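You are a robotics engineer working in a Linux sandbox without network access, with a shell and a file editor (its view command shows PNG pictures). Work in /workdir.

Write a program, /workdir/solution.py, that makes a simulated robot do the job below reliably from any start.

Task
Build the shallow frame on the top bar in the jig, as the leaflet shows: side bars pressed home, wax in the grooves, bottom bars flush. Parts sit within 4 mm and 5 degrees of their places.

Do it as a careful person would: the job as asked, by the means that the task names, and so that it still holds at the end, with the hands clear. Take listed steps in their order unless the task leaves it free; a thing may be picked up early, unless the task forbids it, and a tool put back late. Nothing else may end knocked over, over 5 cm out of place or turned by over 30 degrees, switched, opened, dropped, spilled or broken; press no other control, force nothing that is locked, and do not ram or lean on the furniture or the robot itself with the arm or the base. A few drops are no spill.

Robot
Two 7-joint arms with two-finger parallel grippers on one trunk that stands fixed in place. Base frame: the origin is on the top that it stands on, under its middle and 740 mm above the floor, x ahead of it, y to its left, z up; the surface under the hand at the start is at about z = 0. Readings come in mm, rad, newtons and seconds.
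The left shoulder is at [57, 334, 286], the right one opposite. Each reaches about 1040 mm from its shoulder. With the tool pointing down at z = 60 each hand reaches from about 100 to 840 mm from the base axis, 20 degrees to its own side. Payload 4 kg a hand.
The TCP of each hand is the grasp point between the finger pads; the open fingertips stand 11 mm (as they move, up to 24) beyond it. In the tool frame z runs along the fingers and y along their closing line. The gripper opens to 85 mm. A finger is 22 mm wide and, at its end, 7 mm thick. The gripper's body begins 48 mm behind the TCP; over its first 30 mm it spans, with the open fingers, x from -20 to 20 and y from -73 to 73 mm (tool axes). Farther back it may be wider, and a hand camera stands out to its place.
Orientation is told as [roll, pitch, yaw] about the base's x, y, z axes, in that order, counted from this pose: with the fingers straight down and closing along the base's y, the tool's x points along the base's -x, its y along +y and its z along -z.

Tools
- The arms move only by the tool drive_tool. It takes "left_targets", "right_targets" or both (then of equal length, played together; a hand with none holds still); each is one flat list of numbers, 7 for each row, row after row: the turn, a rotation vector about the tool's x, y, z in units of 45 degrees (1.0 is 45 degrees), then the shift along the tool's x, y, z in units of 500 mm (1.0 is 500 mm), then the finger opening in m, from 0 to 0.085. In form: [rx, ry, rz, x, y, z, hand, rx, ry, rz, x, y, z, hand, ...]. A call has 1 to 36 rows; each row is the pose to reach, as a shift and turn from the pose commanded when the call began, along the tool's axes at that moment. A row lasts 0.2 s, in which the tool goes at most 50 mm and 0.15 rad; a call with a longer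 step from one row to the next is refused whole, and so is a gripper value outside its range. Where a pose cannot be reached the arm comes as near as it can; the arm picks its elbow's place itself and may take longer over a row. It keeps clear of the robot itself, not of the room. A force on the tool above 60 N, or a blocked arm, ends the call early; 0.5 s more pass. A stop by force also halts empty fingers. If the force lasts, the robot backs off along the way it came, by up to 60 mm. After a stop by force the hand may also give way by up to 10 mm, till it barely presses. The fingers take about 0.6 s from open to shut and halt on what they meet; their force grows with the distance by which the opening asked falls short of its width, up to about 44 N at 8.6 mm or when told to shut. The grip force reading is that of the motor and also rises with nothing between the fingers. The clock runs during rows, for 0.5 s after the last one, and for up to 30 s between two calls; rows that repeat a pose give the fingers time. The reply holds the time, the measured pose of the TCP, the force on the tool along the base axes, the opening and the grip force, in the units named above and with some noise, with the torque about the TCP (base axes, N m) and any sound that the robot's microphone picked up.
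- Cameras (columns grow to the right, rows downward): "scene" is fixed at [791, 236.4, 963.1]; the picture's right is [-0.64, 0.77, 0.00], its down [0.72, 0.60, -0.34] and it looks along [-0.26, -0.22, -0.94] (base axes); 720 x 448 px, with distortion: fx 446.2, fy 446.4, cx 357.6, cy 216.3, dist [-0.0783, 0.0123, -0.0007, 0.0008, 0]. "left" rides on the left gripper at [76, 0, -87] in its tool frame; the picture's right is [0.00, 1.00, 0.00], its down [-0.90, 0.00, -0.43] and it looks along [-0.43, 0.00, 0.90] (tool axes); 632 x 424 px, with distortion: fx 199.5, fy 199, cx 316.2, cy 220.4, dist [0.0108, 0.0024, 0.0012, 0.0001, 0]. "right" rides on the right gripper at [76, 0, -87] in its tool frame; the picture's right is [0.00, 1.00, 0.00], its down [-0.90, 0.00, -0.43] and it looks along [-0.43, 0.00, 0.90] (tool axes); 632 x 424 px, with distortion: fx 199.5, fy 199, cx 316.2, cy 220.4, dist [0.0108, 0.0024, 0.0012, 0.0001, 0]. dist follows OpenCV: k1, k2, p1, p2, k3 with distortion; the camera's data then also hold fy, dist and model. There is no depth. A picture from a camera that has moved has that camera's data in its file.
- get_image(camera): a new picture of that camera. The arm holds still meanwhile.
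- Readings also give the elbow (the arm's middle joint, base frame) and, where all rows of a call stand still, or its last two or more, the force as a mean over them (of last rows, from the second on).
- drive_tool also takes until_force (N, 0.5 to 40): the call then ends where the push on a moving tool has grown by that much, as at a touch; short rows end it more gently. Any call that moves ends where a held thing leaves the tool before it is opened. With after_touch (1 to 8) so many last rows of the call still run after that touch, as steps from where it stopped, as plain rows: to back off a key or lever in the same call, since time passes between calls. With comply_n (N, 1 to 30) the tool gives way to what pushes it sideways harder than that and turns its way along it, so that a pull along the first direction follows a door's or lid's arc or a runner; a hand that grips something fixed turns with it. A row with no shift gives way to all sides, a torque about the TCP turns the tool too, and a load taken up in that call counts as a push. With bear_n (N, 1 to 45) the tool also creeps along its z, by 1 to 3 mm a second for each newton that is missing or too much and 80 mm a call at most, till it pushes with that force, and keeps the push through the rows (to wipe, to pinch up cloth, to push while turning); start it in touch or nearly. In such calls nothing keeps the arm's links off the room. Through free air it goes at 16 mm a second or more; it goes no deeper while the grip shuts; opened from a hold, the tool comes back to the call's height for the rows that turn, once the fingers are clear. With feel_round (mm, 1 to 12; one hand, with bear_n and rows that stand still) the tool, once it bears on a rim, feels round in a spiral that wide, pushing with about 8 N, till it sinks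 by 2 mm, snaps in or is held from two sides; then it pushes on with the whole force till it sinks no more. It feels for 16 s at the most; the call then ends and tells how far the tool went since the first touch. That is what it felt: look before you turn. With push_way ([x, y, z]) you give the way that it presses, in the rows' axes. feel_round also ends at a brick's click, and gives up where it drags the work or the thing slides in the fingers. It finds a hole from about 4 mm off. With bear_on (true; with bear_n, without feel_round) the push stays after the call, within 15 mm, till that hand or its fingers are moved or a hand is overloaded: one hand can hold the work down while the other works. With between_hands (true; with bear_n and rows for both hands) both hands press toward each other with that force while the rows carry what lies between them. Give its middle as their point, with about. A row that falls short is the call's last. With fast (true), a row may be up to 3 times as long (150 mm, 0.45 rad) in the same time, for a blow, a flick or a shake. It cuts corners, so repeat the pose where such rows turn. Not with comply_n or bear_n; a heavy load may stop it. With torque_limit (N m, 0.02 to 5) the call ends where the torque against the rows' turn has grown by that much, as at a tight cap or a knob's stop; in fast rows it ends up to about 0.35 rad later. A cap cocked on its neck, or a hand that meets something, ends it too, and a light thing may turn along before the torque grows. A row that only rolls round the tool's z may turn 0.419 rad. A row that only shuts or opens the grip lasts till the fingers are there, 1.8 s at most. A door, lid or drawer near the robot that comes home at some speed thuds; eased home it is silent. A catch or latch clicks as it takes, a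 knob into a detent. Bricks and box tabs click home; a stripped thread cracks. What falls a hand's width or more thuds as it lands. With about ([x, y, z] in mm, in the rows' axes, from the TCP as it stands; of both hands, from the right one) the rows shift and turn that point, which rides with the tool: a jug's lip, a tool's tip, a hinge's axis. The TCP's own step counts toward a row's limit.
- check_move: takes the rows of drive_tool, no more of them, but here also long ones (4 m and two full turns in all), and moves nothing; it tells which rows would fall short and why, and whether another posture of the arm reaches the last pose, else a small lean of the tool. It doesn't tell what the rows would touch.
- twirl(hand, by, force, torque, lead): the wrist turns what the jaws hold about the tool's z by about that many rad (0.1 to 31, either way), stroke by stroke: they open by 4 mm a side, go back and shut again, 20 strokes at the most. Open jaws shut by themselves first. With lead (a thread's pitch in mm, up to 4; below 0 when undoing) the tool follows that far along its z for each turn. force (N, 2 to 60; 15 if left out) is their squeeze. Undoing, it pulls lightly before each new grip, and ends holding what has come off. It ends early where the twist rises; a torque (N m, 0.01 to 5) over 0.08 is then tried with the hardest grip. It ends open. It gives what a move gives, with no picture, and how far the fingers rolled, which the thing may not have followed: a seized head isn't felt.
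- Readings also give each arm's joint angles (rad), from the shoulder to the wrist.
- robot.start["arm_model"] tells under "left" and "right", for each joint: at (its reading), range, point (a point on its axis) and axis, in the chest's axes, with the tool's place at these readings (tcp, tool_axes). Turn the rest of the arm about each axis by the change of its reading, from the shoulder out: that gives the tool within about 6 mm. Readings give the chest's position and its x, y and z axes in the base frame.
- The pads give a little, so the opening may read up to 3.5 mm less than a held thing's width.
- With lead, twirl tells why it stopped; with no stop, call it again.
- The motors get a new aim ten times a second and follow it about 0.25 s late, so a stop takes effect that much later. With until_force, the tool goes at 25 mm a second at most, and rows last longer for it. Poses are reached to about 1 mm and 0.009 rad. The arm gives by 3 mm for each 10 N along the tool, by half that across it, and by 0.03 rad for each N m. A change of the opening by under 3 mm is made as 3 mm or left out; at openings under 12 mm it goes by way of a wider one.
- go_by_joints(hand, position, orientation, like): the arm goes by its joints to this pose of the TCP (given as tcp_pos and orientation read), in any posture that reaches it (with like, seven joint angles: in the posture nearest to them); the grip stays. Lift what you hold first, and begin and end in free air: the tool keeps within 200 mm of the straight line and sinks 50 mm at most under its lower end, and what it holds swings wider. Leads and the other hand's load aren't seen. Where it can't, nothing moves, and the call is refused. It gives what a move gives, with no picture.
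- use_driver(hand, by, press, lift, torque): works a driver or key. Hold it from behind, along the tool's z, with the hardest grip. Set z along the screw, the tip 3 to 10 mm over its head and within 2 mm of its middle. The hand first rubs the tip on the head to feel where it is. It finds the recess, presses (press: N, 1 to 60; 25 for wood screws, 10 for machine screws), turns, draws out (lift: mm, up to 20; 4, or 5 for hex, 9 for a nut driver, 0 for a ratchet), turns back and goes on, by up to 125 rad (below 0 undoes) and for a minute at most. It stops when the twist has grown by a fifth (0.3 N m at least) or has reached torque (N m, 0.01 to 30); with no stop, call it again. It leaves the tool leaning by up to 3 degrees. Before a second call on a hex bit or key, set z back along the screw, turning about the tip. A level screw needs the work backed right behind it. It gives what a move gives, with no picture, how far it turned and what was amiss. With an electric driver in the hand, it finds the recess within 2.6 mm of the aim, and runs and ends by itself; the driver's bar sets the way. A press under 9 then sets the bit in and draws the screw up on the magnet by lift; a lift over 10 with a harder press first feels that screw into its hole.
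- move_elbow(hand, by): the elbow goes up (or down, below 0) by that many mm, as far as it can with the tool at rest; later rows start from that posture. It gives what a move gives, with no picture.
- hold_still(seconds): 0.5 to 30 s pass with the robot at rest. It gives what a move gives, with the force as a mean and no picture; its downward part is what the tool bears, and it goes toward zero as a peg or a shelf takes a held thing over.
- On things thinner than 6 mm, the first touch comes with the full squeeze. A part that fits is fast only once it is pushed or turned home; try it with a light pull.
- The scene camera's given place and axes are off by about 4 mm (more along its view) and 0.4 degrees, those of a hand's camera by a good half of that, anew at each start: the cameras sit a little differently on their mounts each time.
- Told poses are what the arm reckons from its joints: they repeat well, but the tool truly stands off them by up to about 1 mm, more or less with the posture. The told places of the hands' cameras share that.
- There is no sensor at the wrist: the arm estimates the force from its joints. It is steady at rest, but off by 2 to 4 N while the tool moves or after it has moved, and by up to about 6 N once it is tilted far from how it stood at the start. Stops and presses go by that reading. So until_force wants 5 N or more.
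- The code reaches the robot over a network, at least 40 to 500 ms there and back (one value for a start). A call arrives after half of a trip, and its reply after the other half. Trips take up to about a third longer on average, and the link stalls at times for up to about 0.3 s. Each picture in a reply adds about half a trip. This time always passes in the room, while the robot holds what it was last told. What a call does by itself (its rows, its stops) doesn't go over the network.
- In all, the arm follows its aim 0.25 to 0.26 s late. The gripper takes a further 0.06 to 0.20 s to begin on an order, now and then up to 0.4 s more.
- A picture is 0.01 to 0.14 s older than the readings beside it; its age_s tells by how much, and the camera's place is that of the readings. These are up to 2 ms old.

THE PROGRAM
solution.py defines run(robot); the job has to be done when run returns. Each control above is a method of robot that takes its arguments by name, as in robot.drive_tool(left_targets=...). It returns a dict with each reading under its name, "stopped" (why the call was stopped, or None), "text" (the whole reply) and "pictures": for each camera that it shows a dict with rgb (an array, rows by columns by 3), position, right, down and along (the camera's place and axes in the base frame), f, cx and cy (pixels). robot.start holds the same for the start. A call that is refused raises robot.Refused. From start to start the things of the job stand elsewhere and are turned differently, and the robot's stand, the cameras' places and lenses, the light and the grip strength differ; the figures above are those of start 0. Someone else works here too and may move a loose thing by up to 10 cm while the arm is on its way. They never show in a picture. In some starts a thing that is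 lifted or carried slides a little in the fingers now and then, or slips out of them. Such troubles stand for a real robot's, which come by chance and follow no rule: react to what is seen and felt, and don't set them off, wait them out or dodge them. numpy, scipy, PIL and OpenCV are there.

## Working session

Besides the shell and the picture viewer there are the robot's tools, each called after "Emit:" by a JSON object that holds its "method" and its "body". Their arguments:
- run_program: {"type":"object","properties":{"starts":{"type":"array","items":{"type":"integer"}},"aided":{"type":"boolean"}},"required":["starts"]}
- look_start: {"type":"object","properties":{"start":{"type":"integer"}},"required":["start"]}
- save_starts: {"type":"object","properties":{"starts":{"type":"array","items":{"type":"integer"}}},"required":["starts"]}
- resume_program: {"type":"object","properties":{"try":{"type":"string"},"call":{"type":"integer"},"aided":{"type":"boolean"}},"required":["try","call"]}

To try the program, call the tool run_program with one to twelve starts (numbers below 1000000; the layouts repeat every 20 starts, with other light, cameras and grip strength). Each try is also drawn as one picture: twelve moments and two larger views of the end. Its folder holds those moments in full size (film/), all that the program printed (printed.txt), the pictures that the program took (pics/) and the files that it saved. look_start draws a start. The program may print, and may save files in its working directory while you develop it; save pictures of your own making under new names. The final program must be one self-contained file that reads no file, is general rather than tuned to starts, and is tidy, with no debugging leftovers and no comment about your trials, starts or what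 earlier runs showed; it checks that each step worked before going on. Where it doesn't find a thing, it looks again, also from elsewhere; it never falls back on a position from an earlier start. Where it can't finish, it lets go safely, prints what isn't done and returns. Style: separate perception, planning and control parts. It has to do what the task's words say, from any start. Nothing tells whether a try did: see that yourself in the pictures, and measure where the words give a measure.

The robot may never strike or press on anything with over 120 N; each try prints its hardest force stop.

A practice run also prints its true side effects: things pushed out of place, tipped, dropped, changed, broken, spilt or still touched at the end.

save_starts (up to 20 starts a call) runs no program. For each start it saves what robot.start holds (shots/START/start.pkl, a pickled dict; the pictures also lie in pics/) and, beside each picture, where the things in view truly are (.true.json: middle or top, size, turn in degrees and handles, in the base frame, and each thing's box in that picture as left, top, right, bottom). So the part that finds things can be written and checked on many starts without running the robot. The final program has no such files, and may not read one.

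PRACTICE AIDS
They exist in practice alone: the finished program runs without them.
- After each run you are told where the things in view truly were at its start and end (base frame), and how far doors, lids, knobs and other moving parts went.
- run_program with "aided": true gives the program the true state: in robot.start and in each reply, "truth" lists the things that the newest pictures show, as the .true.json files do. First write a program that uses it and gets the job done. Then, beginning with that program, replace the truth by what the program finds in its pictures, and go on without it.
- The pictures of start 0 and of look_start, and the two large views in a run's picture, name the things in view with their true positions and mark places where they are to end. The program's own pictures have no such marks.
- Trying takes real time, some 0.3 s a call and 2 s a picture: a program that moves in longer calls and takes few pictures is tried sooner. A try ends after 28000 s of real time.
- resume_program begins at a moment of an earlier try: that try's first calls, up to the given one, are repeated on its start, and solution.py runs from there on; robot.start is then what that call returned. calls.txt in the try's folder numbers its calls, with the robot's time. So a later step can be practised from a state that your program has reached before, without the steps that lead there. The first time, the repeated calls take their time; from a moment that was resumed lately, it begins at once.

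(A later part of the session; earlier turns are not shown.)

Emit:
{"method": "run_program", "body": {"starts": [40,41,42,43,44,45,46,47,48,49,52,54], "aided": true}}

```text
start 40: the program ran to its end; ended at 289 s after 328 calls; force stops 0; side effects: none; picture: runs/032_start40/film.png
truly, at the start (base frame, mm): wax foundation sheet middle [580.0, -37.0, 70.0], turned 180.0 degrees; frame bottom bar middle [623.0, 159.0, 4.0], turned 170.0 degrees; frame bottom bar middle [579.0, 79.0, 18.0], turned -177.0 degrees; frame side bar middle [815.0, -35.0, 78.0], turned -90.0 degrees; frame side bar middle [345.0, -35.0, 78.0], turned -90.0 degrees; leaflet middle [491.0, -237.0, 133.0], turned 177.0 degrees; frame top bar middle [580.0, 32.0, 23.0], turned 180.0 degrees
truly, at the end (base frame, mm): wax foundation sheet middle [580.0, -37.0, 70.0], turned 180.0 degrees; frame bottom bar middle [623.0, 159.0, 4.0], turned 170.0 degrees; frame bottom bar middle [579.0, 79.0, 18.0], turned -177.0 degrees; frame side bar middle [815.0, -35.0, 78.0], turned -90.0 degrees; frame side bar middle [858.0, 152.0, 5.0], turned 71.0 degrees; leaflet middle [491.0, -237.0, 133.0], turned 177.0 degrees; frame top bar middle [580.0, 32.0, 23.0], turned 180.0 degrees
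48#22 DROP s1 617 [173.5  64.   86. ]
50#23    landed [([815.0, -35.0, 78.0], -90.0, 0, [8.0, 148.0]), ([858.0, 152.0, 5.0], 71.0, 90, [0.0, 9.0])]
50#23 FAIL a part slipped from the fingers
84#77 FAIL the side bar lies where the fingers cannot get at it
121#128 FAIL the side bar lies where the fingers cannot get at it
162#179 FAIL the side bar lies where the fingers cannot get at it
200#228 FAIL the side bar lies where the fingers cannot get at it
239#279 FAIL the side bar lies where the fingers cannot get at it
278#328 FAIL the side bar lies where the fingers cannot get at it
Not done: the far side bar, the near side bar, the wax, the first bottom bar, the second bottom bar, the last check (the side bar lies where the fingers cannot get at it).

start 41: the program ran to its end; ended at 336 s after 222 calls; force stops 0; side effects: none; picture: runs/032_start41/film.png
truly, at the start (base frame, mm): wax foundation sheet middle [580.0, -37.0, 70.0], turned 180.0 degrees; frame bottom bar middle [667.0, 128.0, 16.0], turned 176.0 degrees; frame bottom bar middle [580.0, 77.0, 18.0], turned 180.0 degrees; frame side bar middle [815.0, -35.0, 78.0], turned -90.0 degrees; frame side bar middle [345.0, -35.0, 78.0], turned -90.0 degrees; leaflet middle [521.0, -251.0, 133.0], turned -163.0 degrees; frame top bar middle [580.0, 32.0, 23.0], turned 180.0 degrees
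truly, at the end (base frame, mm): wax foundation sheet middle [581.0, 32.0, 88.0], turned -180.0 degrees; frame bottom bar middle [581.0, 26.0, 150.0], turned -180.0 degrees; frame bottom bar middle [580.0, 38.0, 150.0], turned -180.0 degrees; frame side bar middle [407.0, 32.0, 84.0], turned -180.0 degrees; frame side bar middle [754.0, 32.0, 84.0], turned -180.0 degrees; leaflet middle [521.0, -251.0, 133.0], turned -163.0 degrees; frame top bar middle [580.0, 32.0, 23.0], turned -180.0 degrees
49#22 DROP s1 583 [139.5  64.   86. ]
52#23    landed [([815.0, -35.0, 78.0], -90.0, 0, [8.0, 148.0]), ([771.0, 162.0, 15.0], 53.0, 97, [0.0, 30.0])]
52#23 FAIL a part slipped from the fingers
84#42 choose_grip ->  cost 5.0 direct True w 28.0 heading 106 down -0.62 tcp [182.8 179.7  29.4]
162#91 enter_neck -> False (0,)
203#124 enter_grooves -> False ((0, 0),)
285#181 >> heard: thud | stopped in row 4 (left hand): the held thing left the tool; the commanded pose is now the measured one
285#181     drive_tool [580.3, 108.1, 202.3] [-0.1  0.1  0. ] f [-0.8, 0.6, 0.4] m [0.0, -0.19, -0.02] w 0.0 TOUCH [581.0, 26.0, 150.0] y-180.0 t0 z[146.0, 154.0]
285#181 FAIL a part slipped from the fingers
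287#182    landed [([581.0, 26.0, 150.0], -180.0, 0, [146.0, 154.0]), ([583.0, 107.0, 18.0], -180.0, 0, [14.0, 22.0])]
The frame is built.

start 42: the program ran to its end; ended at 298 s after 204 calls; force stops 0; side effects: none; picture: runs/032_start42/film.png
truly, at the start (base frame, mm): wax foundation sheet middle [580.0, -37.0, 70.0], turned 180.0 degrees; frame bottom bar middle [534.0, 153.0, 14.0], turned -165.0 degrees; frame bottom bar middle [582.0, 68.0, 18.0], turned 179.0 degrees; frame side bar middle [815.0, -35.0, 78.0], turned -90.0 degrees; frame side bar middle [345.0, -35.0, 78.0], turned -90.0 degrees; frame top bar middle [580.0, 32.0, 23.0], turned 180.0 degrees; leaflet middle [704.0, -274.0, 133.0], turned -160.0 degrees
truly, at the end (base frame, mm): wax foundation sheet middle [581.0, 32.0, 88.0], turned -180.0 degrees; frame bottom bar middle [580.0, 26.0, 150.0], turned -180.0 degrees; frame bottom bar middle [580.0, 38.0, 150.0], turned -180.0 degrees; frame side bar middle [407.0, 32.0, 84.0], turned 180.0 degrees; frame side bar middle [754.0, 32.0, 84.0], turned 0.0 degrees; frame top bar middle [580.0, 32.0, 23.0], turned -180.0 degrees; leaflet middle [704.0, -274.0, 133.0], turned -160.0 degrees
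78#49 DROP s2 586 [-142.1   64.    86. ]
80#50    landed [([407.0, 149.0, 11.0], -71.0, 95, [0.0, 21.0]), ([753.0, 32.0, 84.0], 0.0, 0, [15.0, 154.0])]
80#50 FAIL a part slipped from the fingers
109#68 choose_grip ->  cost 4.0 direct True w 28.0 heading 95 down -0.51 tcp [-175.4  169.4   26.3]
160#99 >> left hand out of reach, approached as far as the arm can: row 6 (row 6: joint 6, 7 at its end (1 is at the shoulder); short by 4.0 mm and 0.07 rad)
160#99 FAIL the left arm was stopped: the pose is out of reach
161#100 >> left hand out of reach, approached as far as the arm can: row 1 (row 1: joint 6, 7 at its end (1 is at the shoulder); short by 18.0 mm and 0.0 rad)
188#118 choose_grip ->  cost 0.0 direct True w 2.0 heading -0 down -1.00 tcp [  0.4 -69.5 109.4]
The frame is built.

start 43: the program ran to its end; ended at 429 s after 244 calls; force stops 0; side effects: none; picture: runs/032_start43/film.png
truly, at the start (base frame, mm): wax foundation sheet middle [580.0, -37.0, 70.0], turned 180.0 degrees; frame bottom bar middle [556.0, 165.0, 12.0], turned 165.0 degrees; frame bottom bar middle [580.0, 77.0, 18.0], turned 180.0 degrees; frame side bar middle [815.0, -35.0, 78.0], turned -90.0 degrees; frame side bar middle [345.0, -35.0, 78.0], turned -90.0 degrees; leaflet middle [611.0, -259.0, 133.0], turned -172.0 degrees; frame top bar middle [580.0, 32.0, 23.0], turned 180.0 degrees
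truly, at the end (base frame, mm): wax foundation sheet middle [580.0, -37.0, 70.0], turned 180.0 degrees; frame bottom bar middle [559.0, 177.0, 4.0], turned 167.0 degrees; frame bottom bar middle [581.0, 80.0, 18.0], turned 178.0 degrees; frame side bar middle [815.0, -35.0, 78.0], turned -90.0 degrees; frame side bar middle [560.0, 247.0, 5.0], turned 50.0 degrees; leaflet middle [611.0, -259.0, 133.0], turned -172.0 degrees; frame top bar middle [580.0, 32.0, 23.0], turned 180.0 degrees
48#22 DROP s1 482 [37.3 64.  86. ]
50#23    landed [([815.0, -35.0, 78.0], -90.0, 0, [8.0, 148.0]), ([751.0, 137.0, 10.0], -129.0, 91, [-1.0, 21.0])]
50#23 FAIL a part slipped from the fingers
82#49 choose_grip ->  cost 23.1 direct False w 28.0 heading -33 down -0.96 tcp [171.6 108.1  31.7]
102#58 FAIL the side bar has to be laid down for a better grip
116#64 put_down ->  
147#85 choose_grip ->  cost 13.0 direct False w 28.0 heading -2 down -1.00 tcp [-29.1 188.8  25. ]
165#94 FAIL the side bar has to be laid down for a better grip
178#101 put_down ->  
210#122 choose_grip ->  cost 12.0 direct False w 28.0 heading 0 down -1.00 tcp [-15.6 214.7  25.3]
227#131 FAIL the side bar has to be laid down for a better grip
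240#136 put_down ->  
271#157 choose_grip ->  cost 12.0 direct False w 28.0 heading 0 down -1.00 tcp [  9.2 214.4  25.5]
288#166 FAIL the side bar has to be laid down for a better grip
300#172 put_down ->  
334#193 choose_grip ->  cost 12.0 direct False w 28.0 heading 0 down -1.00 tcp [  9.2 215.   25.1]
353#202 FAIL the side bar has to be laid down for a better grip
364#207 put_down ->  
394#228 choose_grip ->  cost 13.0 direct False w 28.0 heading 0 down -1.00 tcp [ 34.2 215.1  24.9]
414#237 FAIL the side bar has to be laid down for a better grip
Not done: the far side bar, the near side bar, the wax, the first bottom bar, the second bottom bar, the last check (the side bar has to be laid down for a better grip).
427#243 put_down ->

start 44: the program ran to its end; ended at 393 s after 276 calls; force stops 0; side effects: none; picture: runs/032_start44/film.png
truly, at the start (base frame, mm): wax foundation sheet middle [580.0, -37.0, 70.0], turned 180.0 degrees; frame bottom bar middle [533.0, 152.0, 4.0], turned -173.0 degrees; frame bottom bar middle [580.0, 77.0, 18.0], turned 180.0 degrees; frame side bar middle [815.0, -35.0, 78.0], turned -90.0 degrees; frame side bar middle [345.0, -35.0, 78.0], turned -90.0 degrees; leaflet middle [471.0, -268.0, 133.0], turned -169.0 degrees; frame top bar middle [580.0, 32.0, 23.0], turned 180.0 degrees
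truly, at the end (base frame, mm): wax foundation sheet middle [580.0, 32.0, 88.0], turned -180.0 degrees; frame bottom bar middle [580.0, 26.0, 150.0], turned -180.0 degrees; frame bottom bar middle [581.0, 38.0, 150.0], turned -180.0 degrees; frame side bar middle [407.0, 32.0, 84.0], turned 0.0 degrees; frame side bar middle [754.0, 32.0, 84.0], turned 0.0 degrees; leaflet middle [471.0, -268.0, 133.0], turned -169.0 degrees; frame top bar middle [580.0, 32.0, 23.0], turned -180.0 degrees
84#58 enter_neck -> False (0,)
96#70 press -> False 
113#79 press_prongs -> False 
113#81 FAIL the side bar does not stand on its neck
141#98 choose_grip ->  cost 3.0 direct True w 28.0 heading 80 down -0.55 tcp [-158.9  139.4   25.6]
193#129 >> left hand out of reach, approached as far as the arm can: row 1 (row 1: joint 5, 6 at its end (1 is at the shoulder); short by 25.0 mm and 0.0 rad)
194#130 >> left hand out of reach, approached as far as the arm can: row 1 (row 1: joint 5, 6 at its end (1 is at the shoulder); short by 6.0 mm and 0.122 rad)
194#130 FAIL the left arm was stopped: the pose is out of reach
195#131 >> left hand out of reach, approached as far as the arm can: row 1 (row 1: joint 5, 6 at its end (1 is at the shoulder); short by 34.0 mm and 0.0 rad)
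222#148 choose_grip ->  cost 0.0 direct True w 2.0 heading 0 down -1.00 tcp [  0.2 -69.8 110.6]
238#157 >> heard: thud
238#157 DROP w 129 [  0.2 -67.4 137.9]
240#158    landed [([599.0, -37.0, 70.0], 180.0, 2, [8.0, 132.0])]
240#158 FAIL a part slipped from the fingers
268#177 choose_grip ->  cost 0.0 direct True w 2.0 heading 0 down -1.00 tcp [ 20.2 -70.1 110.6]
367#253 DROP b2 253 [  0.6   5.4 173. ]
369#254    landed [([580.0, 26.0, 150.0], -180.0, 90, [146.0, 154.0]), ([581.0, 38.0, 150.0], -180.0, 0, [146.0, 154.0])]
369#254 FAIL a part slipped from the fingers
The frame is built.

start 45: the program ran to its end; ended at 250 s after 387 calls; force stops 0; side effects: none; picture: runs/032_start45/film.png
truly, at the start (base frame, mm): wax foundation sheet middle [580.0, -37.0, 70.0], turned 180.0 degrees; frame bottom bar middle [563.0, 165.0, 4.0], turned 177.0 degrees; frame bottom bar middle [580.0, 77.0, 18.0], turned 180.0 degrees; frame side bar middle [815.0, -35.0, 78.0], turned -90.0 degrees; frame side bar middle [345.0, -35.0, 78.0], turned -90.0 degrees; leaflet middle [458.0, -255.0, 133.0], turned -179.0 degrees; frame top bar middle [580.0, 32.0, 23.0], turned 180.0 degrees
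truly, at the end (base frame, mm): wax foundation sheet middle [580.0, -37.0, 70.0], turned 180.0 degrees; frame bottom bar middle [563.0, 165.0, 4.0], turned 177.0 degrees; frame bottom bar middle [580.0, 77.0, 18.0], turned 180.0 degrees; frame side bar middle [907.0, 148.0, 5.0], turned -10.0 degrees; frame side bar middle [754.0, 31.0, 84.0], turned 0.0 degrees; leaflet middle [458.0, -255.0, 133.0], turned -179.0 degrees; frame top bar middle [581.0, 32.0, 23.0], turned 180.0 degrees
74#49 DROP s2 122 [235.  -23.3  86. ]
76#50    landed [([907.0, 148.0, 5.0], -10.0, 90, [0.0, 9.0]), ([754.0, 31.0, 84.0], 0.0, 0, [15.0, 154.0])]
76#50 FAIL a part slipped from the fingers
107#114 FAIL the side bar lies where the fingers cannot get at it
135#162 FAIL the side bar lies where the fingers cannot get at it
161#227 FAIL the side bar lies where the fingers cannot get at it
191#281 FAIL the side bar lies where the fingers cannot get at it
218#339 FAIL the side bar lies where the fingers cannot get at it
246#387 FAIL the side bar lies where the fingers cannot get at it
Not done: the near side bar, the wax, the first bottom bar, the second bottom bar, the last check (the side bar lies where the fingers cannot get at it).

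start 46: the program ran to its end; ended at 304 s after 175 calls; force stops 0; side effects: none; picture: runs/032_start46/film.png
truly, at the start (base frame, mm): wax foundation sheet middle [580.0, -37.0, 70.0], turned 180.0 degrees; frame bottom bar middle [656.0, 146.0, 4.0], turned 173.0 degrees; frame bottom bar middle [580.0, 77.0, 18.0], turned 180.0 degrees; frame side bar middle [815.0, -35.0, 78.0], turned -90.0 degrees; frame side bar middle [345.0, -35.0, 78.0], turned -90.0 degrees; leaflet middle [637.0, -254.0, 133.0], turned -166.0 degrees; frame top bar middle [580.0, 32.0, 23.0], turned 180.0 degrees
truly, at the end (base frame, mm): wax foundation sheet middle [580.0, 32.0, 88.0], turned 180.0 degrees; frame bottom bar middle [579.0, 26.0, 150.0], turned 180.0 degrees; frame bottom bar middle [580.0, 38.0, 150.0], turned 180.0 degrees; frame side bar middle [407.0, 32.0, 84.0], turned -180.0 degrees; frame side bar middle [754.0, 32.0, 84.0], turned 1.0 degrees; leaflet middle [637.0, -254.0, 133.0], turned -166.0 degrees; frame top bar middle [580.0, 32.0, 23.0], turned 180.0 degrees
126#71 >> heard: thud
126#71 DROP w 168 [  0.4 -69.3 175.9]
128#72    landed [([584.0, -38.0, 70.0], 180.0, 3, [8.0, 132.0])]
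128#72 FAIL a part slipped from the fingers
164#91 choose_grip ->  cost 0.0 direct True w 2.0 heading 0 down -1.00 tcp [  4.9 -71.7 109.1]
The frame is built.

start 47: the program ran to its end; ended at 330 s after 171 calls; force stops 0; side effects: none; picture: runs/032_start47/film.png
truly, at the start (base frame, mm): wax foundation sheet middle [580.0, -37.0, 70.0], turned 180.0 degrees; frame bottom bar middle [611.0, 140.0, 4.0], turned 177.0 degrees; frame bottom bar middle [576.0, 84.0, 18.0], turned -179.0 degrees; frame side bar middle [815.0, -35.0, 78.0], turned -90.0 degrees; frame side bar middle [345.0, -35.0, 78.0], turned -90.0 degrees; frame top bar middle [580.0, 32.0, 23.0], turned 180.0 degrees; leaflet middle [682.0, -262.0, 133.0], turned 178.0 degrees
truly, at the end (base frame, mm): wax foundation sheet middle [591.0, -44.0, 31.0], turned 176.0 degrees; frame bottom bar middle [611.0, 140.0, 4.0], turned 177.0 degrees; frame bottom bar middle [576.0, 84.0, 18.0], turned -179.0 degrees; frame side bar middle [406.0, 32.0, 84.0], turned -180.0 degrees; frame side bar middle [753.0, 32.0, 84.0], turned 0.0 degrees; leaflet middle [682.0, -262.0, 133.0], turned 178.0 degrees; frame top bar middle [580.0, 32.0, 23.0], turned -180.0 degrees
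137#77 DROP w 251 [  0.5   0.7 170. ]
139#78    landed [([591.0, -44.0, 31.0], 176.0, 92, [28.0, 34.0])]
139#78 FAIL a part slipped from the fingers
174#96 FAIL the wax sheet lies where the fingers cannot get at it
204#111 FAIL the wax sheet lies where the fingers cannot get at it
234#126 FAIL the wax sheet lies where the fingers cannot get at it
266#141 FAIL the wax sheet lies where the fingers cannot get at it
297#156 FAIL the wax sheet lies where the fingers cannot get at it
330#171 FAIL the wax sheet lies where the fingers cannot get at it
Not done: the wax, the first bottom bar, the second bottom bar, the last check (the wax sheet lies where the fingers cannot get at it).

start 48: the program ran to its end; ended at 361 s after 215 calls; force stops 0; side effects: none; picture: runs/032_start48/film.png
truly, at the start (base frame, mm): wax foundation sheet middle [580.0, -37.0, 70.0], turned 180.0 degrees; frame bottom bar middle [582.0, 150.0, 4.0], turned -177.0 degrees; frame bottom bar middle [580.0, 77.0, 18.0], turned 180.0 degrees; frame side bar middle [815.0, -35.0, 78.0], turned -90.0 degrees; frame side bar middle [345.0, -35.0, 78.0], turned -90.0 degrees; leaflet middle [499.0, -282.0, 133.0], turned -175.0 degrees; frame top bar middle [580.0, 32.0, 23.0], turned 180.0 degrees
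truly, at the end (base frame, mm): wax foundation sheet middle [581.0, 32.0, 88.0], turned 180.0 degrees; frame bottom bar middle [581.0, 26.0, 150.0], turned 180.0 degrees; frame bottom bar middle [580.0, 39.0, 150.0], turned -180.0 degrees; frame side bar middle [407.0, 32.0, 84.0], turned 0.0 degrees; frame side bar middle [754.0, 32.0, 84.0], turned 0.0 degrees; leaflet middle [499.0, -282.0, 133.0], turned -175.0 degrees; frame top bar middle [580.0, 32.0, 23.0], turned 180.0 degrees
86#48 DROP s2 78 [235. -67.  86.]
88#49    landed [([820.0, 82.0, 16.0], -120.0, 92, [-3.0, 36.0]), ([754.0, 32.0, 84.0], 0.0, 0, [15.0, 154.0])]
88#49 FAIL a part slipped from the fingers
124#68 choose_grip ->  cost 3.0 direct True w 9.0 heading -210 down -0.68 tcp [197.2  75.7  30. ]
195#109 >> heard: thud
195#109 FAIL the wax sheet slipped from the fingers
230#128 choose_grip ->  cost 0.0 direct True w 2.0 heading 0 down -0.98 tcp [-20.5 -18.7  99.8]
The frame is built.

start 49: the program ran to its end; ended at 344 s after 218 calls; force stops 0; side effects: none; picture: runs/032_start49/film.png
truly, at the start (base frame, mm): wax foundation sheet middle [580.0, -37.0, 70.0], turned 180.0 degrees; frame bottom bar middle [606.0, 155.0, 12.0], turned -168.0 degrees; frame bottom bar middle [580.0, 77.0, 18.0], turned 180.0 degrees; frame side bar middle [815.0, -35.0, 78.0], turned -90.0 degrees; frame side bar middle [345.0, -35.0, 78.0], turned -90.0 degrees; leaflet middle [524.0, -262.0, 133.0], turned -172.0 degrees; frame top bar middle [580.0, 32.0, 23.0], turned 180.0 degrees
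truly, at the end (base frame, mm): wax foundation sheet middle [580.0, -37.0, 70.0], turned 180.0 degrees; frame bottom bar middle [606.0, 155.0, 12.0], turned -168.0 degrees; frame bottom bar middle [580.0, 77.0, 18.0], turned 180.0 degrees; frame side bar middle [815.0, -35.0, 78.0], turned -90.0 degrees; frame side bar middle [515.0, 222.0, 5.0], turned -146.0 degrees; leaflet middle [524.0, -262.0, 133.0], turned -172.0 degrees; frame top bar middle [580.0, 32.0, 23.0], turned 180.0 degrees
42#22 >> heard: thud
42#22 DROP s1 413 [-30.7  64.   86. ]
43#23    landed [([815.0, -35.0, 78.0], -90.0, 0, [8.0, 148.0]), ([667.0, 132.0, 19.0], 0.0, 91, [14.0, 25.0])]
43#23 FAIL a part slipped from the fingers
71#42 choose_grip ->  cost 10.0 direct False w 28.0 heading -21 down -1.00 tcp [90.8 97.7 35.6]
90#51 FAIL the side bar has to be laid down for a better grip
101#57 put_down ->  
128#78 choose_grip ->  cost 12.0 direct False w 28.0 heading -1 down -1.00 tcp [-60.2 189.5  25.2]
144#87 FAIL the side bar has to be laid down for a better grip
155#94 put_down ->  
185#115 choose_grip ->  cost 12.0 direct False w 28.0 heading -0 down -1.00 tcp [-59.9 190.1  25.3]
200#124 FAIL the side bar has to be laid down for a better grip
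209#129 put_down ->  
238#150 choose_grip ->  cost 12.0 direct False w 28.0 heading 2 down -1.00 tcp [-58.9 190.8  25.4]
253#159 FAIL the side bar has to be laid down for a better grip
265#165 put_down ->  
292#186 choose_grip ->  cost 12.0 direct False w 28.0 heading -0 down -1.00 tcp [-59.6 189.9  25.2]
307#195 FAIL the side bar has to be laid down for a better grip
318#201 put_down ->  
344#218 FAIL the side bar lies where the fingers cannot get at it
Not done: the far side bar, the near side bar, the wax, the first bottom bar, the second bottom bar, the last check (the side bar lies where the fingers cannot get at it).

start 52: the program ran to its end; ended at 470 s after 265 calls; force stops 0; side effects: none; picture: runs/032_start52/film.png
truly, at the start (base frame, mm): wax foundation sheet middle [480.0, -37.0, 70.0], turned 180.0 degrees; frame bottom bar middle [452.0, 164.0, 4.0], turned 171.0 degrees; frame bottom bar middle [480.0, 77.0, 18.0], turned 180.0 degrees; frame side bar middle [715.0, -35.0, 78.0], turned -90.0 degrees; frame side bar middle [245.0, -35.0, 78.0], turned -90.0 degrees; leaflet middle [418.0, -263.0, 133.0], turned 159.0 degrees; frame top bar middle [480.0, 32.0, 23.0], turned 180.0 degrees
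truly, at the end (base frame, mm): wax foundation sheet middle [480.0, -37.0, 70.0], turned 180.0 degrees; frame bottom bar middle [453.0, 164.0, 4.0], turned 171.0 degrees; frame bottom bar middle [480.0, 77.0, 18.0], turned 180.0 degrees; frame side bar middle [425.0, 248.0, 5.0], turned -131.0 degrees; frame side bar middle [654.0, 32.0, 84.0], turned 0.0 degrees; leaflet middle [418.0, -263.0, 133.0], turned 159.0 degrees; frame top bar middle [481.0, 32.0, 23.0], turned 180.0 degrees
84#48 DROP s2 460 [-16.4  64.   86. ]
86#49    landed [([362.0, 198.0, 11.0], -99.0, 95, [0.0, 22.0]), ([654.0, 32.0, 84.0], 0.0, 0, [15.0, 154.0])]
86#49 FAIL a part slipped from the fingers
120#71 choose_grip ->  cost 10.0 direct False w 28.0 heading -58 down -1.00 tcp [-121.6  170.8   27.8]
138#80 FAIL the side bar has to be laid down for a better grip
151#86 put_down ->  
183#107 choose_grip ->  cost 12.0 direct False w 28.0 heading -0 down -1.00 tcp [-60.  191.1  25.2]
202#116 FAIL the side bar has to be laid down for a better grip
213#121 put_down ->  
245#142 choose_grip ->  cost 12.0 direct False w 28.0 heading -0 down -1.00 tcp [-60.7 215.9  25.4]
264#151 FAIL the side bar has to be laid down for a better grip
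277#157 put_down ->  
311#178 choose_grip ->  cost 12.0 direct False w 28.0 heading -0 down -1.00 tcp [-59.8 215.8  24.7]
330#187 FAIL the side bar has to be laid down for a better grip
342#193 put_down ->  
375#214 choose_grip ->  cost 12.0 direct False w 28.0 heading -0 down -1.00 tcp [-61.1 216.2  25.5]
396#223 FAIL the side bar has to be laid down for a better grip
408#229 put_down ->  
438#250 choose_grip ->  cost 12.0 direct False w 28.0 heading 0 down -1.00 tcp [-60.4 216.8  25.1]
457#259 FAIL the side bar has to be laid down for a better grip
Not done: the near side bar, the wax, the first bottom bar, the second bottom bar, the last check (the side bar has to be laid down for a better grip).
468#264 put_down ->

start 54: the program ran to its end; ended at 252 s after 135 calls; force stops 0; side effects: none; picture: runs/032_start54/film.png
truly, at the start (base frame, mm): wax foundation sheet middle [480.0, -37.0, 70.0], turned 180.0 degrees; frame bottom bar middle [521.0, 159.0, 4.0], turned 170.0 degrees; frame bottom bar middle [480.0, 74.0, 18.0], turned 180.0 degrees; frame side bar middle [715.0, -35.0, 78.0], turned -90.0 degrees; frame side bar middle [245.0, -35.0, 78.0], turned -90.0 degrees; leaflet middle [506.0, -256.0, 133.0], turned 179.0 degrees; frame top bar middle [480.0, 32.0, 23.0], turned 180.0 degrees
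truly, at the end (base frame, mm): wax foundation sheet middle [480.0, -37.0, 70.0], turned 180.0 degrees; frame bottom bar middle [521.0, 159.0, 4.0], turned 170.0 degrees; frame bottom bar middle [480.0, 74.0, 18.0], turned 180.0 degrees; frame side bar middle [715.0, -35.0, 78.0], turned -90.0 degrees; frame side bar middle [490.0, 246.0, 5.0], turned -147.0 degrees; leaflet middle [506.0, -256.0, 133.0], turned 179.0 degrees; frame top bar middle [480.0, 32.0, 23.0], turned 180.0 degrees
43#22 DROP s1 555 [110.7  64.   86. ]
45#23    landed [([715.0, -35.0, 78.0], -90.0, 0, [8.0, 148.0]), ([725.0, 104.0, 9.0], 26.0, 91, [-1.0, 19.0])]
45#23 FAIL a part slipped from the fingers
78#44 choose_grip ->  cost 23.1 direct False w 28.0 heading -59 down -0.97 tcp [246.8  74.5  28.9]
95#53 FAIL the side bar has to be laid down for a better grip
109#59 put_down ->  
141#76 FAIL the side bar lies where the fingers cannot get at it
154#89 locate_anywhere -> False side bar sup 0.52 centre [   0.    0. -930.] rel [ -480.    -30.6 -1000. ] [0.0, 0.0, -0.05] | [490.0, 246.0, 5.0] y-147.0 t90 z[0.0, 9.0]
154#89 FAIL the side bar was not found
183#104 locate_anywhere -> False side bar sup 0.47 centre [   0.    0. -930.] rel [ -480.    -30.6 -1000. ] [0.0, 0.0, -0.05] | [490.0, 246.0, 5.0] y-147.0 t90 z[0.0, 9.0]
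183#104 FAIL the side bar was not found
213#119 locate_anywhere -> False side bar sup 0.44 centre [   0.    0. -930.] rel [ -480.    -30.6 -1000. ] [0.0, 0.0, -0.05] | [490.0, 246.0, 5.0] y-147.0 t90 z[0.0, 9.0]
213#119 FAIL the side bar was not found
241#134 locate_anywhere -> False side bar sup 0.19 centre [   0.    0. -930.] rel [ -480.    -30.6 -1000. ] [0.0, 0.0, -0.05] | [490.0, 246.0, 5.0] y-147.0 t90 z[0.0, 9.0]
241#134 FAIL the side bar was not found
Not done: the far side bar, the near side bar, the wax, the first bottom bar, the second bottom bar, the last check (the side bar was not found).
```

```bash
cd /workdir; ls runs | tail -13 | tr '\n' ' '; echo; python -m py_compile solution.py && echo ok; grep -E "^(7[5-9]|8[0-9]|9[0-9]|10[0-9]|11[0-3])#" runs/032_start44/log.txt | grep -v " locate -> " | cut -c1-200
```

```text
031_start34 032_start40 032_start41 032_start42 032_start43 032_start44 032_start45 032_start46 032_start47 032_start48 032_start49 032_start52 032_start54 
ok
76#50     drive_tool [405.8, 56.4, 204.1] [  0.3 -34.8 -90. ] f [-0.9, 2.9, -1.7] m [-0.63, 0.02, -0.03] w 8.8  [406.0, 56.0, 156.0] y-180.0 t0 z[86.0, 226.0]
77#51     drive_tool [405.2, 55.8, 169.8] [  0.3 -35.  -89.9] f [-1.9, 3.1, -2.0] m [-0.54, -0.4, 0.14] w 8.8  [406.0, 56.0, 122.0] y-180.0 t0 z[52.0, 191.0]
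77#53 locate_frame -> True [-0.3  0.3  0. ] [0.23, -0.03, -0.0] sup [0.84]
77#53 locate_held -> True side bar sup 0.85 centre [405.9  56.6 118. ] rel [-173.5   21.6   48.1] [-2.47, -0.09, -0.17] | [406.0, 56.0, 122.0] y-180.0 t0 z[52.0, 192.0]
77#53 measure_held ->  
79#54     drive_tool [404.4, 28.8, 165.2] [  0.3 -32.6 -89.9] f [-1.3, 4.7, -1.2] m [-0.73, -0.06, -0.12] w 8.8  [405.0, 31.0, 117.0] y-180.0 t2 z[47.0, 188.0]
80#55     drive_tool [403.3, 28.2, 149.4] [  0.3 -32.7 -89.9] f [-2.2, 1.8, -1.0] m [-0.31, -0.29, 0.26] w 8.8  [404.0, 30.0, 101.0] y-180.0 t2 z[31.0, 172.0]
81#56     drive_tool [405.5, 29.4, 149.4] [  0.3 -32.7 -89.9] f [-1.0, 3.5, -0.2] m [-0.57, -0.34, 0.15] w 8.8  [406.0, 31.0, 101.0] y-180.0 t2 z[31.0, 172.0]
83#57     drive_tool [405.6, 29.6, 142.2] [  0.2 -32.6 -89.8] f [0.3, 4.3, -0.1] m [-0.61, 0.08, -0.09] w 8.8 TOUCH [406.0, 32.0, 94.0] y-180.0 t3 z[24.0, 165.0]
84#58     drive_tool [404.8, 29.3, 175.8] [  0.3 -32.7 -89.9] f [-0.6, 2.2, -0.3] m [-0.3, 0.0, -0.05] w 8.8  [405.0, 32.0, 128.0] y-180.0 t3 z[57.0, 198.0]
84#58 enter_neck -> False (0,)
85#59     drive_tool [405.7, 53.4, 174.0] [  0.3 -32.8 -89.9] f [-1.4, 2.5, -2.4] m [-0.45, -0.3, 0.17] w 8.8  [406.0, 55.0, 126.0] y-180.0 t2 z[56.0, 196.0]
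85#61 locate_frame -> True [-0.2  0.5  0. ] [0.34, -0.04, 0.02] sup [0.88]
85#61 locate_held -> True side bar sup 0.85 centre [406.   56.1 119.7] rel [-173.5   22.2   49.7] [-1.78, -0.05, -0.1] | [406.0, 55.0, 126.0] y-180.0 t3 z[56.0, 196.0]
85#61 measure_held ->  
86#62     drive_tool [404.1, 27.4, 168.5] [  0.4 -30.8 -89.9] f [-0.2, 3.1, -1.3] m [-0.53, 0.0, 0.0] w 8.8  [404.0, 31.0, 121.0] y-180.0 t4 z[50.0, 192.0]
88#63     drive_tool [403.9, 26.2, 151.7] [  0.3 -30.8 -89.9] f [-1.0, 2.9, -1.6] m [-0.51, -0.18, 0.08] w 8.8  [404.0, 30.0, 104.0] y-180.0 t4 z[33.0, 175.0]
89#64     drive_tool [406.2, 26.6, 151.7] [  0.3 -30.8 -89.9] f [0.4, 2.5, -0.9] m [-0.55, -0.05, -0.08] w 8.8  [406.0, 30.0, 104.0] y-180.0 t4 z[33.0, 175.0]
91#65     drive_tool [406.4, 26.3, 142.2] [  0.3 -30.8 -89.9] f [-2.1, 2.1, -1.5] m [-0.58, -0.44, 0.08] w 8.8 TOUCH [407.0, 30.0, 95.0] y-180.0 t5 z[24.0, 165.0]
91#65 enter_neck -> True (0,)
92#66     drive_tool [406.6, 26.3, 142.2] [  0.3 -30.8 -89.9] f [-2.8, 2.8, 5.1] m [-0.35, -0.37, 0.01] w 8.8  [407.0, 30.0, 95.0] y-180.0 t5 z[24.0, 165.0]
93#67     drive_tool [406.1, 26.3, 142.2] [  0.6 -30.8 -90. ] f [-2.2, 3.9, 11.0] m [-0.14, -0.26, 0.17] w 8.8  [406.0, 30.0, 95.0] y-180.0 t5 z[24.0, 165.0]
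94#68     drive_tool [406.2, 25.9, 142.1] [  0.5 -31.2 -90. ] f [-1.7, 2.1, 17.6] m [-0.03, -0.1, -0.04] w 8.8  [407.0, 30.0, 95.0] y-180.0 t5 z[24.0, 166.0]
95#69     drive_tool [406.8, 25.0, 141.8] [  0.3 -31.6 -90. ] f [-1.9, 2.0, 21.8] m [-0.31, 0.13, 0.06] w 9.2  [407.0, 29.0, 95.0] y-180.0 t6 z[24.0, 166.0]
96#70     drive_tool [406.5, 24.7, 141.9] [  0.3 -30.8 -89.9] f [-0.7, 1.8, -1.0] m [-0.46, -0.16, 0.08] w 8.8  [407.0, 29.0, 95.0] y-180.0 t6 z[24.0, 166.0]
96#70 press -> False 
97#71     drive_tool [406.6, 24.8, 141.9] [  0.3 -30.8 -89.9] f [-0.4, 1.9, -1.2] m [-0.47, -0.18, 0.07] w 30.0  
98#72     drive_tool [406.6, 55.6, 193.7] [  0.4 -30.8 -90. ] f [0.4, 2.2, 0.0] m [-0.54, -0.11, -0.19] w 30.0  
99#73     drive_tool [405.9, 56.2, 260.6] [  0.3 -30.8 -89.9] f [-1.4, 2.1, -1.6] m [-0.28, -0.21, -0.16] w 30.0  
101#74     drive_tool [559.9, 162.0, 339.6] [ -0.3  -0.3 -90. ] f [0.1, 1.1, -0.4] m [-0.33, -0.17, -0.16] w 16.8  
104#75     drive_tool [559.4, 161.7, 340.8] [ 0.2 -0.1  0.4] f [-1.4, 2.1, -0.8] m [-0.27, -0.3, -0.01] w 16.8  
106#76     drive_tool [406.8, 31.1, 247.1] [0.2 0.  0.2] f [-1.1, 1.2, -1.1] m [-0.24, -0.2, 0.09] w 16.8  
107#77     drive_tool [406.7, 31.5, 186.7] [0.2 0.  0.2] f [0.5, 1.3, -1.9] m [-0.09, -0.02, -0.02] w 16.8  
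109#78     drive_tool [406.7, 30.9, 173.2] [0.2 0.  0.2] f [-1.5, 2.2, -1.5] m [-0.32, -0.32, 0.02] w 16.8  
113#79     drive_tool [405.6, 88.1, 214.4] [  0.2 -34.7 -89.8] f [-1.1, 1.3, -0.7] m [-0.15, -0.1, 0.07] w 50.0  
113#79 press_prongs -> False 
113#81 FAIL the side bar does not stand on its neck
```

```bash
cd /workdir; cat dev.py; cat t15.py; grep -E "locate_about|locate_anywhere" runs/032_start54/log.txt | cut -c1-200; ls runs/032_start54 | tr '\n' ' '
```

```text
import pickle,glob,time,os
_src=''.join(open(f).read() for f in sorted(glob.glob('/workdir/src/[a-z]_*.py')))
exec(compile(_src,'all','exec'))
np.set_printoptions(precision=2,suppress=True,linewidth=170)
R0_=np.diag([-1.,1.,-1.])
def toolpose(s,h): return Pose(s[h+'_tcp_pos'],Rotation.from_euler('xyz',s[h+'_orientation']).as_matrix()@R0_)
def ld(run,name):
    f=sorted(glob.glob('/workdir/runs/%s/*%s.pkl'%(run,name)))[0]; return pickle.load(open(f,'rb'))
def mkview(d,mount,slack=(0,)*6,hands=('left',)):
    p=list(d['pictures'].values())[0]; s=d['state']
    v=View(p,mount,[Estimate(toolpose(s,h),shape=gripper_shape(s[h+'_grip_width'])) for h in hands],slack); v.state=s; v.truth=d.get('truth'); return v
def overlay(view,things,scenery=(),crop=None,sc=3,radius=1.5,title=''):
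    x0,y0,x1,y1=crop or (0,0,*view.size)
    im=cv2.resize(np.ascontiguousarray(view.rgb[y0:y1,x0:x1,::-1]),None,fx=sc,fy=sc,interpolation=cv2.INTER_CUBIC)
    w=list(things)+list(scenery)
    for i in range(len(things)):
        g=EdgeSamples(view,w,i)
        if not len(g.local): continue
        _,px,ac,_=g.locate(); off,st=g.match(radius); ex=g.contrast
        for p,a,o,s,e in zip(px,ac,off,st,ex):
            q=((p-[x0,y0]+0.5)*sc-0.5); ok=s>max(0.15*e,5); t=a[::-1]*[1,-1]*sc*0.8
            col=(0,0,255) if not ok else (0,255,0) if abs(o)<0.35 else (0,255,255) if abs(o)<0.7 else (255,0,255)
            cv2.line(im,tuple(int(v) for v in np.round((q-t)*16)),tuple(int(v) for v in np.round((q+t)*16)),col,1,cv2.LINE_AA,4)
    cv2.putText(im,title,(4,16),0,0.5,(255,255,0)); return im
def maskim(view):
    u,v=np.meshgrid(np.arange(0,view.size[0],2.),np.arange(0,view.size[1],2.)); c=view.render(np.stack([u,v],-1),[])[0]
    m=cv2.resize(np.isnan(c[...,0]).astype(np.uint8),tuple(int(x) for x in view.size)); im=np.clip(view.rgb[:,:,::-1]*1.6,0,255).astype(np.uint8).copy()
    cv2.drawContours(im,cv2.findContours(m,cv2.RETR_LIST,cv2.CHAIN_APPROX_NONE)[0],-1,(0,255,0),1); return im
def tile(ims,cols):
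    H=max(i.shape[0] for i in ims);W=max(i.shape[1] for i in ims)
    ims=[cv2.copyMakeBorder(i,0,H-i.shape[0],0,W-i.shape[1],0) for i in ims]
    while len(ims)%cols: ims.append(np.zeros_like(ims[0]))
    return np.vstack([np.hstack(ims[i:i+cols]) for i in range(0,len(ims),cols)])
def show(e): return np.r_[e.pose.p,turn_vector(e.pose.R)]
def tr(truth,n): return [t for t in truth if n in t['name']]
def barpose(t):
    return Pose(t['centre'],turn(Z,(t['yaw']+90)%180-90))
RUNS=['018_start%d'%i for i in (1,2,3,4,5,6,7,8,9,12)]
def survey(run):
    mount=Estimate(Pose(),(2,2,2,.3,.3,.3))
    vs=[mkview(ld(run,n),mount,(.3,.3,.3,.02,.02,.02)) for n in ('over','vfar','vmid','vnear','pre1')]
    K=Pose(tr(vs[0].truth,'top bar')[0]['centre'])@Pose((0,0,-23))
    top=Estimate(K,(5,5,0,0,0,1),TOP_BAR); jig=Estimate(K,shape=JIG)
    sides=[Estimate(K@HOLDERS[e],(2,2,0,1,1,1),SIDE_BAR) for e in (-1,1)]
    wax=Estimate(K@RACK,(3,1,0,1.5,0,.3),WAX_SHEET)
    bars=[Estimate(barpose(t),shape=BOTTOM_BAR) for t in tr(vs[0].truth,'bottom')]
    fit(vs,[top,wax]+sides,[jig]+bars)
    import types
    return types.SimpleNamespace(mount=Estimate(mount.pose),vs=vs,K=K,top=top,jig=jig,sides=sides,wax=wax,bars=bars,run=run)
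def rectify(view,pose,org,a,b,ra,rb,sc):
    u=np.arange(ra[0],ra[1],1/sc)+.5/sc; v=np.arange(rb[1],rb[0],-1/sc)-.5/sc
    P=np.array(org,float)+u[None,:,None]*a+v[:,None,None]*b
    return cv2.remap(view.rgb[:,:,::-1].astype(np.float32),view.project(pose(P)).astype(np.float32),None,cv2.INTER_CUBIC)
def gridded(im,ra,rb,sc,step=5,gain=None):
    im=np.clip(im*(gain or 240/np.percentile(im,99.5)),0,255).astype(np.uint8).copy(); o=im.copy()
    for u in np.arange(np.ceil(ra[0]/step)*step,ra[1],step):
        x=int(round((u-ra[0])*sc)); cv2.line(o,(x,0),(x,9999),(255,255,0),1); cv2.putText(im,'%d'%u,(x+2,12),0,.35,(0,0,255)); cv2.putText(o,'%d'%u,(x+2,12),0,.35,(0,0,255))
    for v in np.arange(np.ceil(rb[0]/step)*step,rb[1],step):
        y=int(round((rb[1]-v)*sc)); cv2.line(o,(0,y),(9999,y),(255,255,0),1); cv2.putText(im,'%d'%v,(0,y-2),0,.35,(0,0,255)); cv2.putText(o,'%d'%v,(0,y-2),0,.35,(0,0,255))
    return cv2.addWeighted(im,.7,o,.3,0)
class Replay:
    """rebuilds scene + mounts of a logged run"""
    def __init__(s,run):
        s.run=run; s.f=sorted(glob.glob('/workdir/runs/%s/[0-9]*.pkl'%run)); s.cam=Cameras(None,())
        vs=[s.view(i) for i in range(5)]; s.scene=Scene.find(vs[0]); s.scene.survey(vs); s.cam.fix_mounts(); s.scene.find_bottom_bars(vs[:1]); s.sv=vs
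    def view(s,i):
        d=pickle.load(open(s.f[i],'rb')); n=list(d['pictures'])[0]; st=d['state']
        v=View(d['pictures'][n],s.cam.mounts[n],[Estimate(toolpose(st,h),shape=gripper_shape(st[h+'_grip_width'])) for h in ('left','right')],Cameras.SLACK[n])
        v.state=st; v.truth=d['truth']; v.tool=toolpose(st,'left'); v.tag=d['tag']; return v
    def idx(s,tag): return [i for i,f in enumerate(s.f) if tag in f and 'left' in f]
def around(view,pts,m=25):
    px=view.project(np.array(pts,float)); lo=np.maximum(px.min(0)-m,0).astype(int); hi=np.minimum(px.max(0)+m,view.size).astype(int); return (*lo,*hi)
class Lost:
    """state + search views of a collection run"""
    def __init__(s,run):
        s.run=run; st=pickle.load(open('/workdir/runs/%s/state.pk'%run,'rb')); sc=s.scene=Scene(Pose(*st['kit'])); sc.frame=Pose(*st['frame']); sc.built=lambda without=None,b=st['built']:Shape(b)
        B={'side bar':SIDE_BLOCKS,'wax sheet':WAX_BLOCKS,'bottom bar':BAR_BLOCKS}
        sc.loose=[Part(n,B[n],Pose(p,R)) for n,p,R,l in st['loose']]; s.part=[q for q,e in zip(sc.loose,st['loose']) if e[3]][0]
        s.cam=Cameras(None,()); s.cam.mounts={k:Estimate(Pose(*v)) for k,v in st['mounts'].items()}
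        s.f=sorted(glob.glob('/workdir/runs/%s/*_lost_*.pkl'%run)); s.views=[Replay.view(s,i) for i in range(len(s.f))]
        s.truth=[t for v in s.views for t in v.truth if s.part.name.split()[0] in t['name']]
from dev import *
import sys
for d in sorted(sum([glob.glob('runs/%s*/state.pk'%a) for a in sys.argv[1:]],[])):
    r=d.split('/')[1]; L=Lost(r); sc=L.scene; p=L.part; p.pose=NOWHERE; vs=[L.views[i] for i in (2,0,3,1,4,5)]
    sc.find_bottom_bars(vs[:2]); ok=sc.locate_anywhere(vs,p)
    if not ok: print(r,'not found'); continue
    n=len(sc.find_bottom_bars(vs[:2])); t=time.process_time(); ob=sc.obstacles(p)
    G=ranked_grips(p,wax_grips() if p.name[0]=='w' else side_bar_grips(NEAR),ob)
    print(r,'bars',n,len(ob),len(G),'t %.1f'%(time.process_time()-t))
    for pl,g in G[:3]:
        T=pl@g.pose; print('    cost %.1f direct %s w %s open %.0f heading %.0f down %.2f clear %.1f'%(g.cost,g.direct,g.width,g.opening,heading(T),T.R[2,2],hand_room(g.opening).clearance(T.inv(ob))),sc.kit.inv(T.p))
65#39 locate_about -> True side bar sup 0.88 centre [726.7 104.6   6. ] rel [214.9 135.6   5.8] [39.68, 86.93, -59.37] | [725.0, 104.0, 9.0] y26.0 t91 z[-1.0, 19.0]
65#39 locate_anywhere -> True side bar sup 0.88 centre [726.7 104.6   6. ] rel [214.9 135.6   5.8] [39.68, 86.93, -59.37] | [725.0, 104.0, 9.0] y26.0 t91 z[-1.0, 19.0]
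85#48 locate_about -> True side bar sup 0.86 centre [725.9 104.    7.6] rel [213.8 134.8   7.8] [39.05, 87.63, -59.67] | [725.0, 104.0, 9.0] y26.0 t91 z[-1.0, 19.0]
128#74 locate_about -> True side bar sup 0.96 centre [489.2 245.7   2.7] rel [-60.5 216.    2.7] [2.46, 90.01, 0.73] | [490.0, 246.0, 5.0] y-147.0 t90 z[0.0, 9.0]
128#74 locate_anywhere -> True side bar sup 0.96 centre [489.2 245.7   2.7] rel [-60.5 216.    2.7] [2.46, 90.01, 0.73] | [490.0, 246.0, 5.0] y-147.0 t90 z[0.0, 9.0]
154#89 locate_about -> False side bar sup 0.50 centre [   0.    0. -930.] rel [ -480.    -30.6 -1000. ] [0.0, 0.0, -0.05] | [490.0, 246.0, 5.0] y-147.0 t90 z[0.0, 9.0]
154#89 locate_about -> False side bar sup 0.52 centre [   0.    0. -930.] rel [ -480.    -30.6 -1000. ] [0.0, 0.0, -0.05] | [490.0, 246.0, 5.0] y-147.0 t90 z[0.0, 9.0]
154#89 locate_about -> False side bar sup 0.52 centre [   0.    0. -930.] rel [ -480.    -30.6 -1000. ] [0.0, 0.0, -0.05] | [490.0, 246.0, 5.0] y-147.0 t90 z[0.0, 9.0]
154#89 locate_anywhere -> False side bar sup 0.52 centre [   0.    0. -930.] rel [ -480.    -30.6 -1000. ] [0.0, 0.0, -0.05] | [490.0, 246.0, 5.0] y-147.0 t90 z[0.0, 9.0]
183#104 locate_about -> False side bar sup 0.50 centre [   0.    0. -930.] rel [ -480.    -30.6 -1000. ] [0.0, 0.0, -0.05] | [490.0, 246.0, 5.0] y-147.0 t90 z[0.0, 9.0]
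183#104 locate_about -> False side bar sup 0.47 centre [   0.    0. -930.] rel [ -480.    -30.6 -1000. ] [0.0, 0.0, -0.05] | [490.0, 246.0, 5.0] y-147.0 t90 z[0.0, 9.0]
183#104 locate_about -> False side bar sup 0.47 centre [   0.    0. -930.] rel [ -480.    -30.6 -1000. ] [0.0, 0.0, -0.05] | [490.0, 246.0, 5.0] y-147.0 t90 z[0.0, 9.0]
183#104 locate_anywhere -> False side bar sup 0.47 centre [   0.    0. -930.] rel [ -480.    -30.6 -1000. ] [0.0, 0.0, -0.05] | [490.0, 246.0, 5.0] y-147.0 t90 z[0.0, 9.0]
213#119 locate_about -> False side bar sup 0.58 centre [   0.    0. -930.] rel [ -480.    -30.6 -1000. ] [0.0, 0.0, -0.05] | [490.0, 246.0, 5.0] y-147.0 t90 z[0.0, 9.0]
213#119 locate_about -> False side bar sup 0.58 centre [   0.    0. -930.] rel [ -480.    -30.6 -1000. ] [0.0, 0.0, -0.05] | [490.0, 246.0, 5.0] y-147.0 t90 z[0.0, 9.0]
213#119 locate_about -> False side bar sup 0.44 centre [   0.    0. -930.] rel [ -480.    -30.6 -1000. ] [0.0, 0.0, -0.05] | [490.0, 246.0, 5.0] y-147.0 t90 z[0.0, 9.0]
213#119 locate_anywhere -> False side bar sup 0.44 centre [   0.    0. -930.] rel [ -480.    -30.6 -1000. ] [0.0, 0.0, -0.05] | [490.0, 246.0, 5.0] y-147.0 t90 z[0.0, 9.0]
241#134 locate_about -> False side bar sup 0.49 centre [   0.    0. -930.] rel [ -480.    -30.6 -1000. ] [0.0, 0.0, -0.05] | [490.0, 246.0, 5.0] y-147.0 t90 z[0.0, 9.0]
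241#134 locate_about -> False side bar sup 0.19 centre [   0.    0. -930.] rel [ -480.    -30.6 -1000. ] [0.0, 0.0, -0.05] | [490.0, 246.0, 5.0] y-147.0 t90 z[0.0, 9.0]
241#134 locate_about -> False side bar sup 0.19 centre [   0.    0. -930.] rel [ -480.    -30.6 -1000. ] [0.0, 0.0, -0.05] | [490.0, 246.0, 5.0] y-147.0 t90 z[0.0, 9.0]
241#134 locate_anywhere -> False side bar sup 0.19 centre [   0.    0. -930.] rel [ -480.    -30.6 -1000. ] [0.0, 0.0, -0.05] | [490.0, 246.0, 5.0] y-147.0 t90 z[0.0, 9.0]
001_prepare_left.pkl 002_prepare_right.pkl 003_prepare_left.pkl 004_prepare_left.pkl 005_prepare_left.pkl 006_take_standing_left.pkl 007_take_standing_right.pkl 008_look_around_left.pkl 009_look_around_left.pkl 010_look_around_left.pkl 011_look_around_left.pkl 012_look_around_left.pkl 013_look_around_right.pkl 014_fetch_left.pkl 015_look_around_left.pkl 016_look_around_left.pkl 017_look_around_left.pkl 018_look_around_left.pkl 019_look_around_left.pkl 020_look_around_right.pkl 021_look_around_left.pkl 022_look_around_left.pkl 023_look_around_left.pkl 024_look_around_left.pkl 025_look_around_left.pkl 026_look_around_right.pkl 027_look_around_left.pkl 028_look_around_left.pkl 029_look_around_left.pkl 030_look_around_left.pkl 031_look_around_left.pkl 032_look_around_right.pkl 033_look_around_left.pkl 034_look_around_left.pkl 035_look_around_left.pkl 036_look_around_left.pkl 037_look_around_left.pkl 038_look_around_right.pkl 039_look_around_left.pkl 040_look_around_left.pkl 041_look_around_left.pkl 042_look_around_left.pkl 043_look_around_left.pkl 044_look_around_right.pkl calls.txt film film.png log.txt pics printed.txt solution.py 
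```

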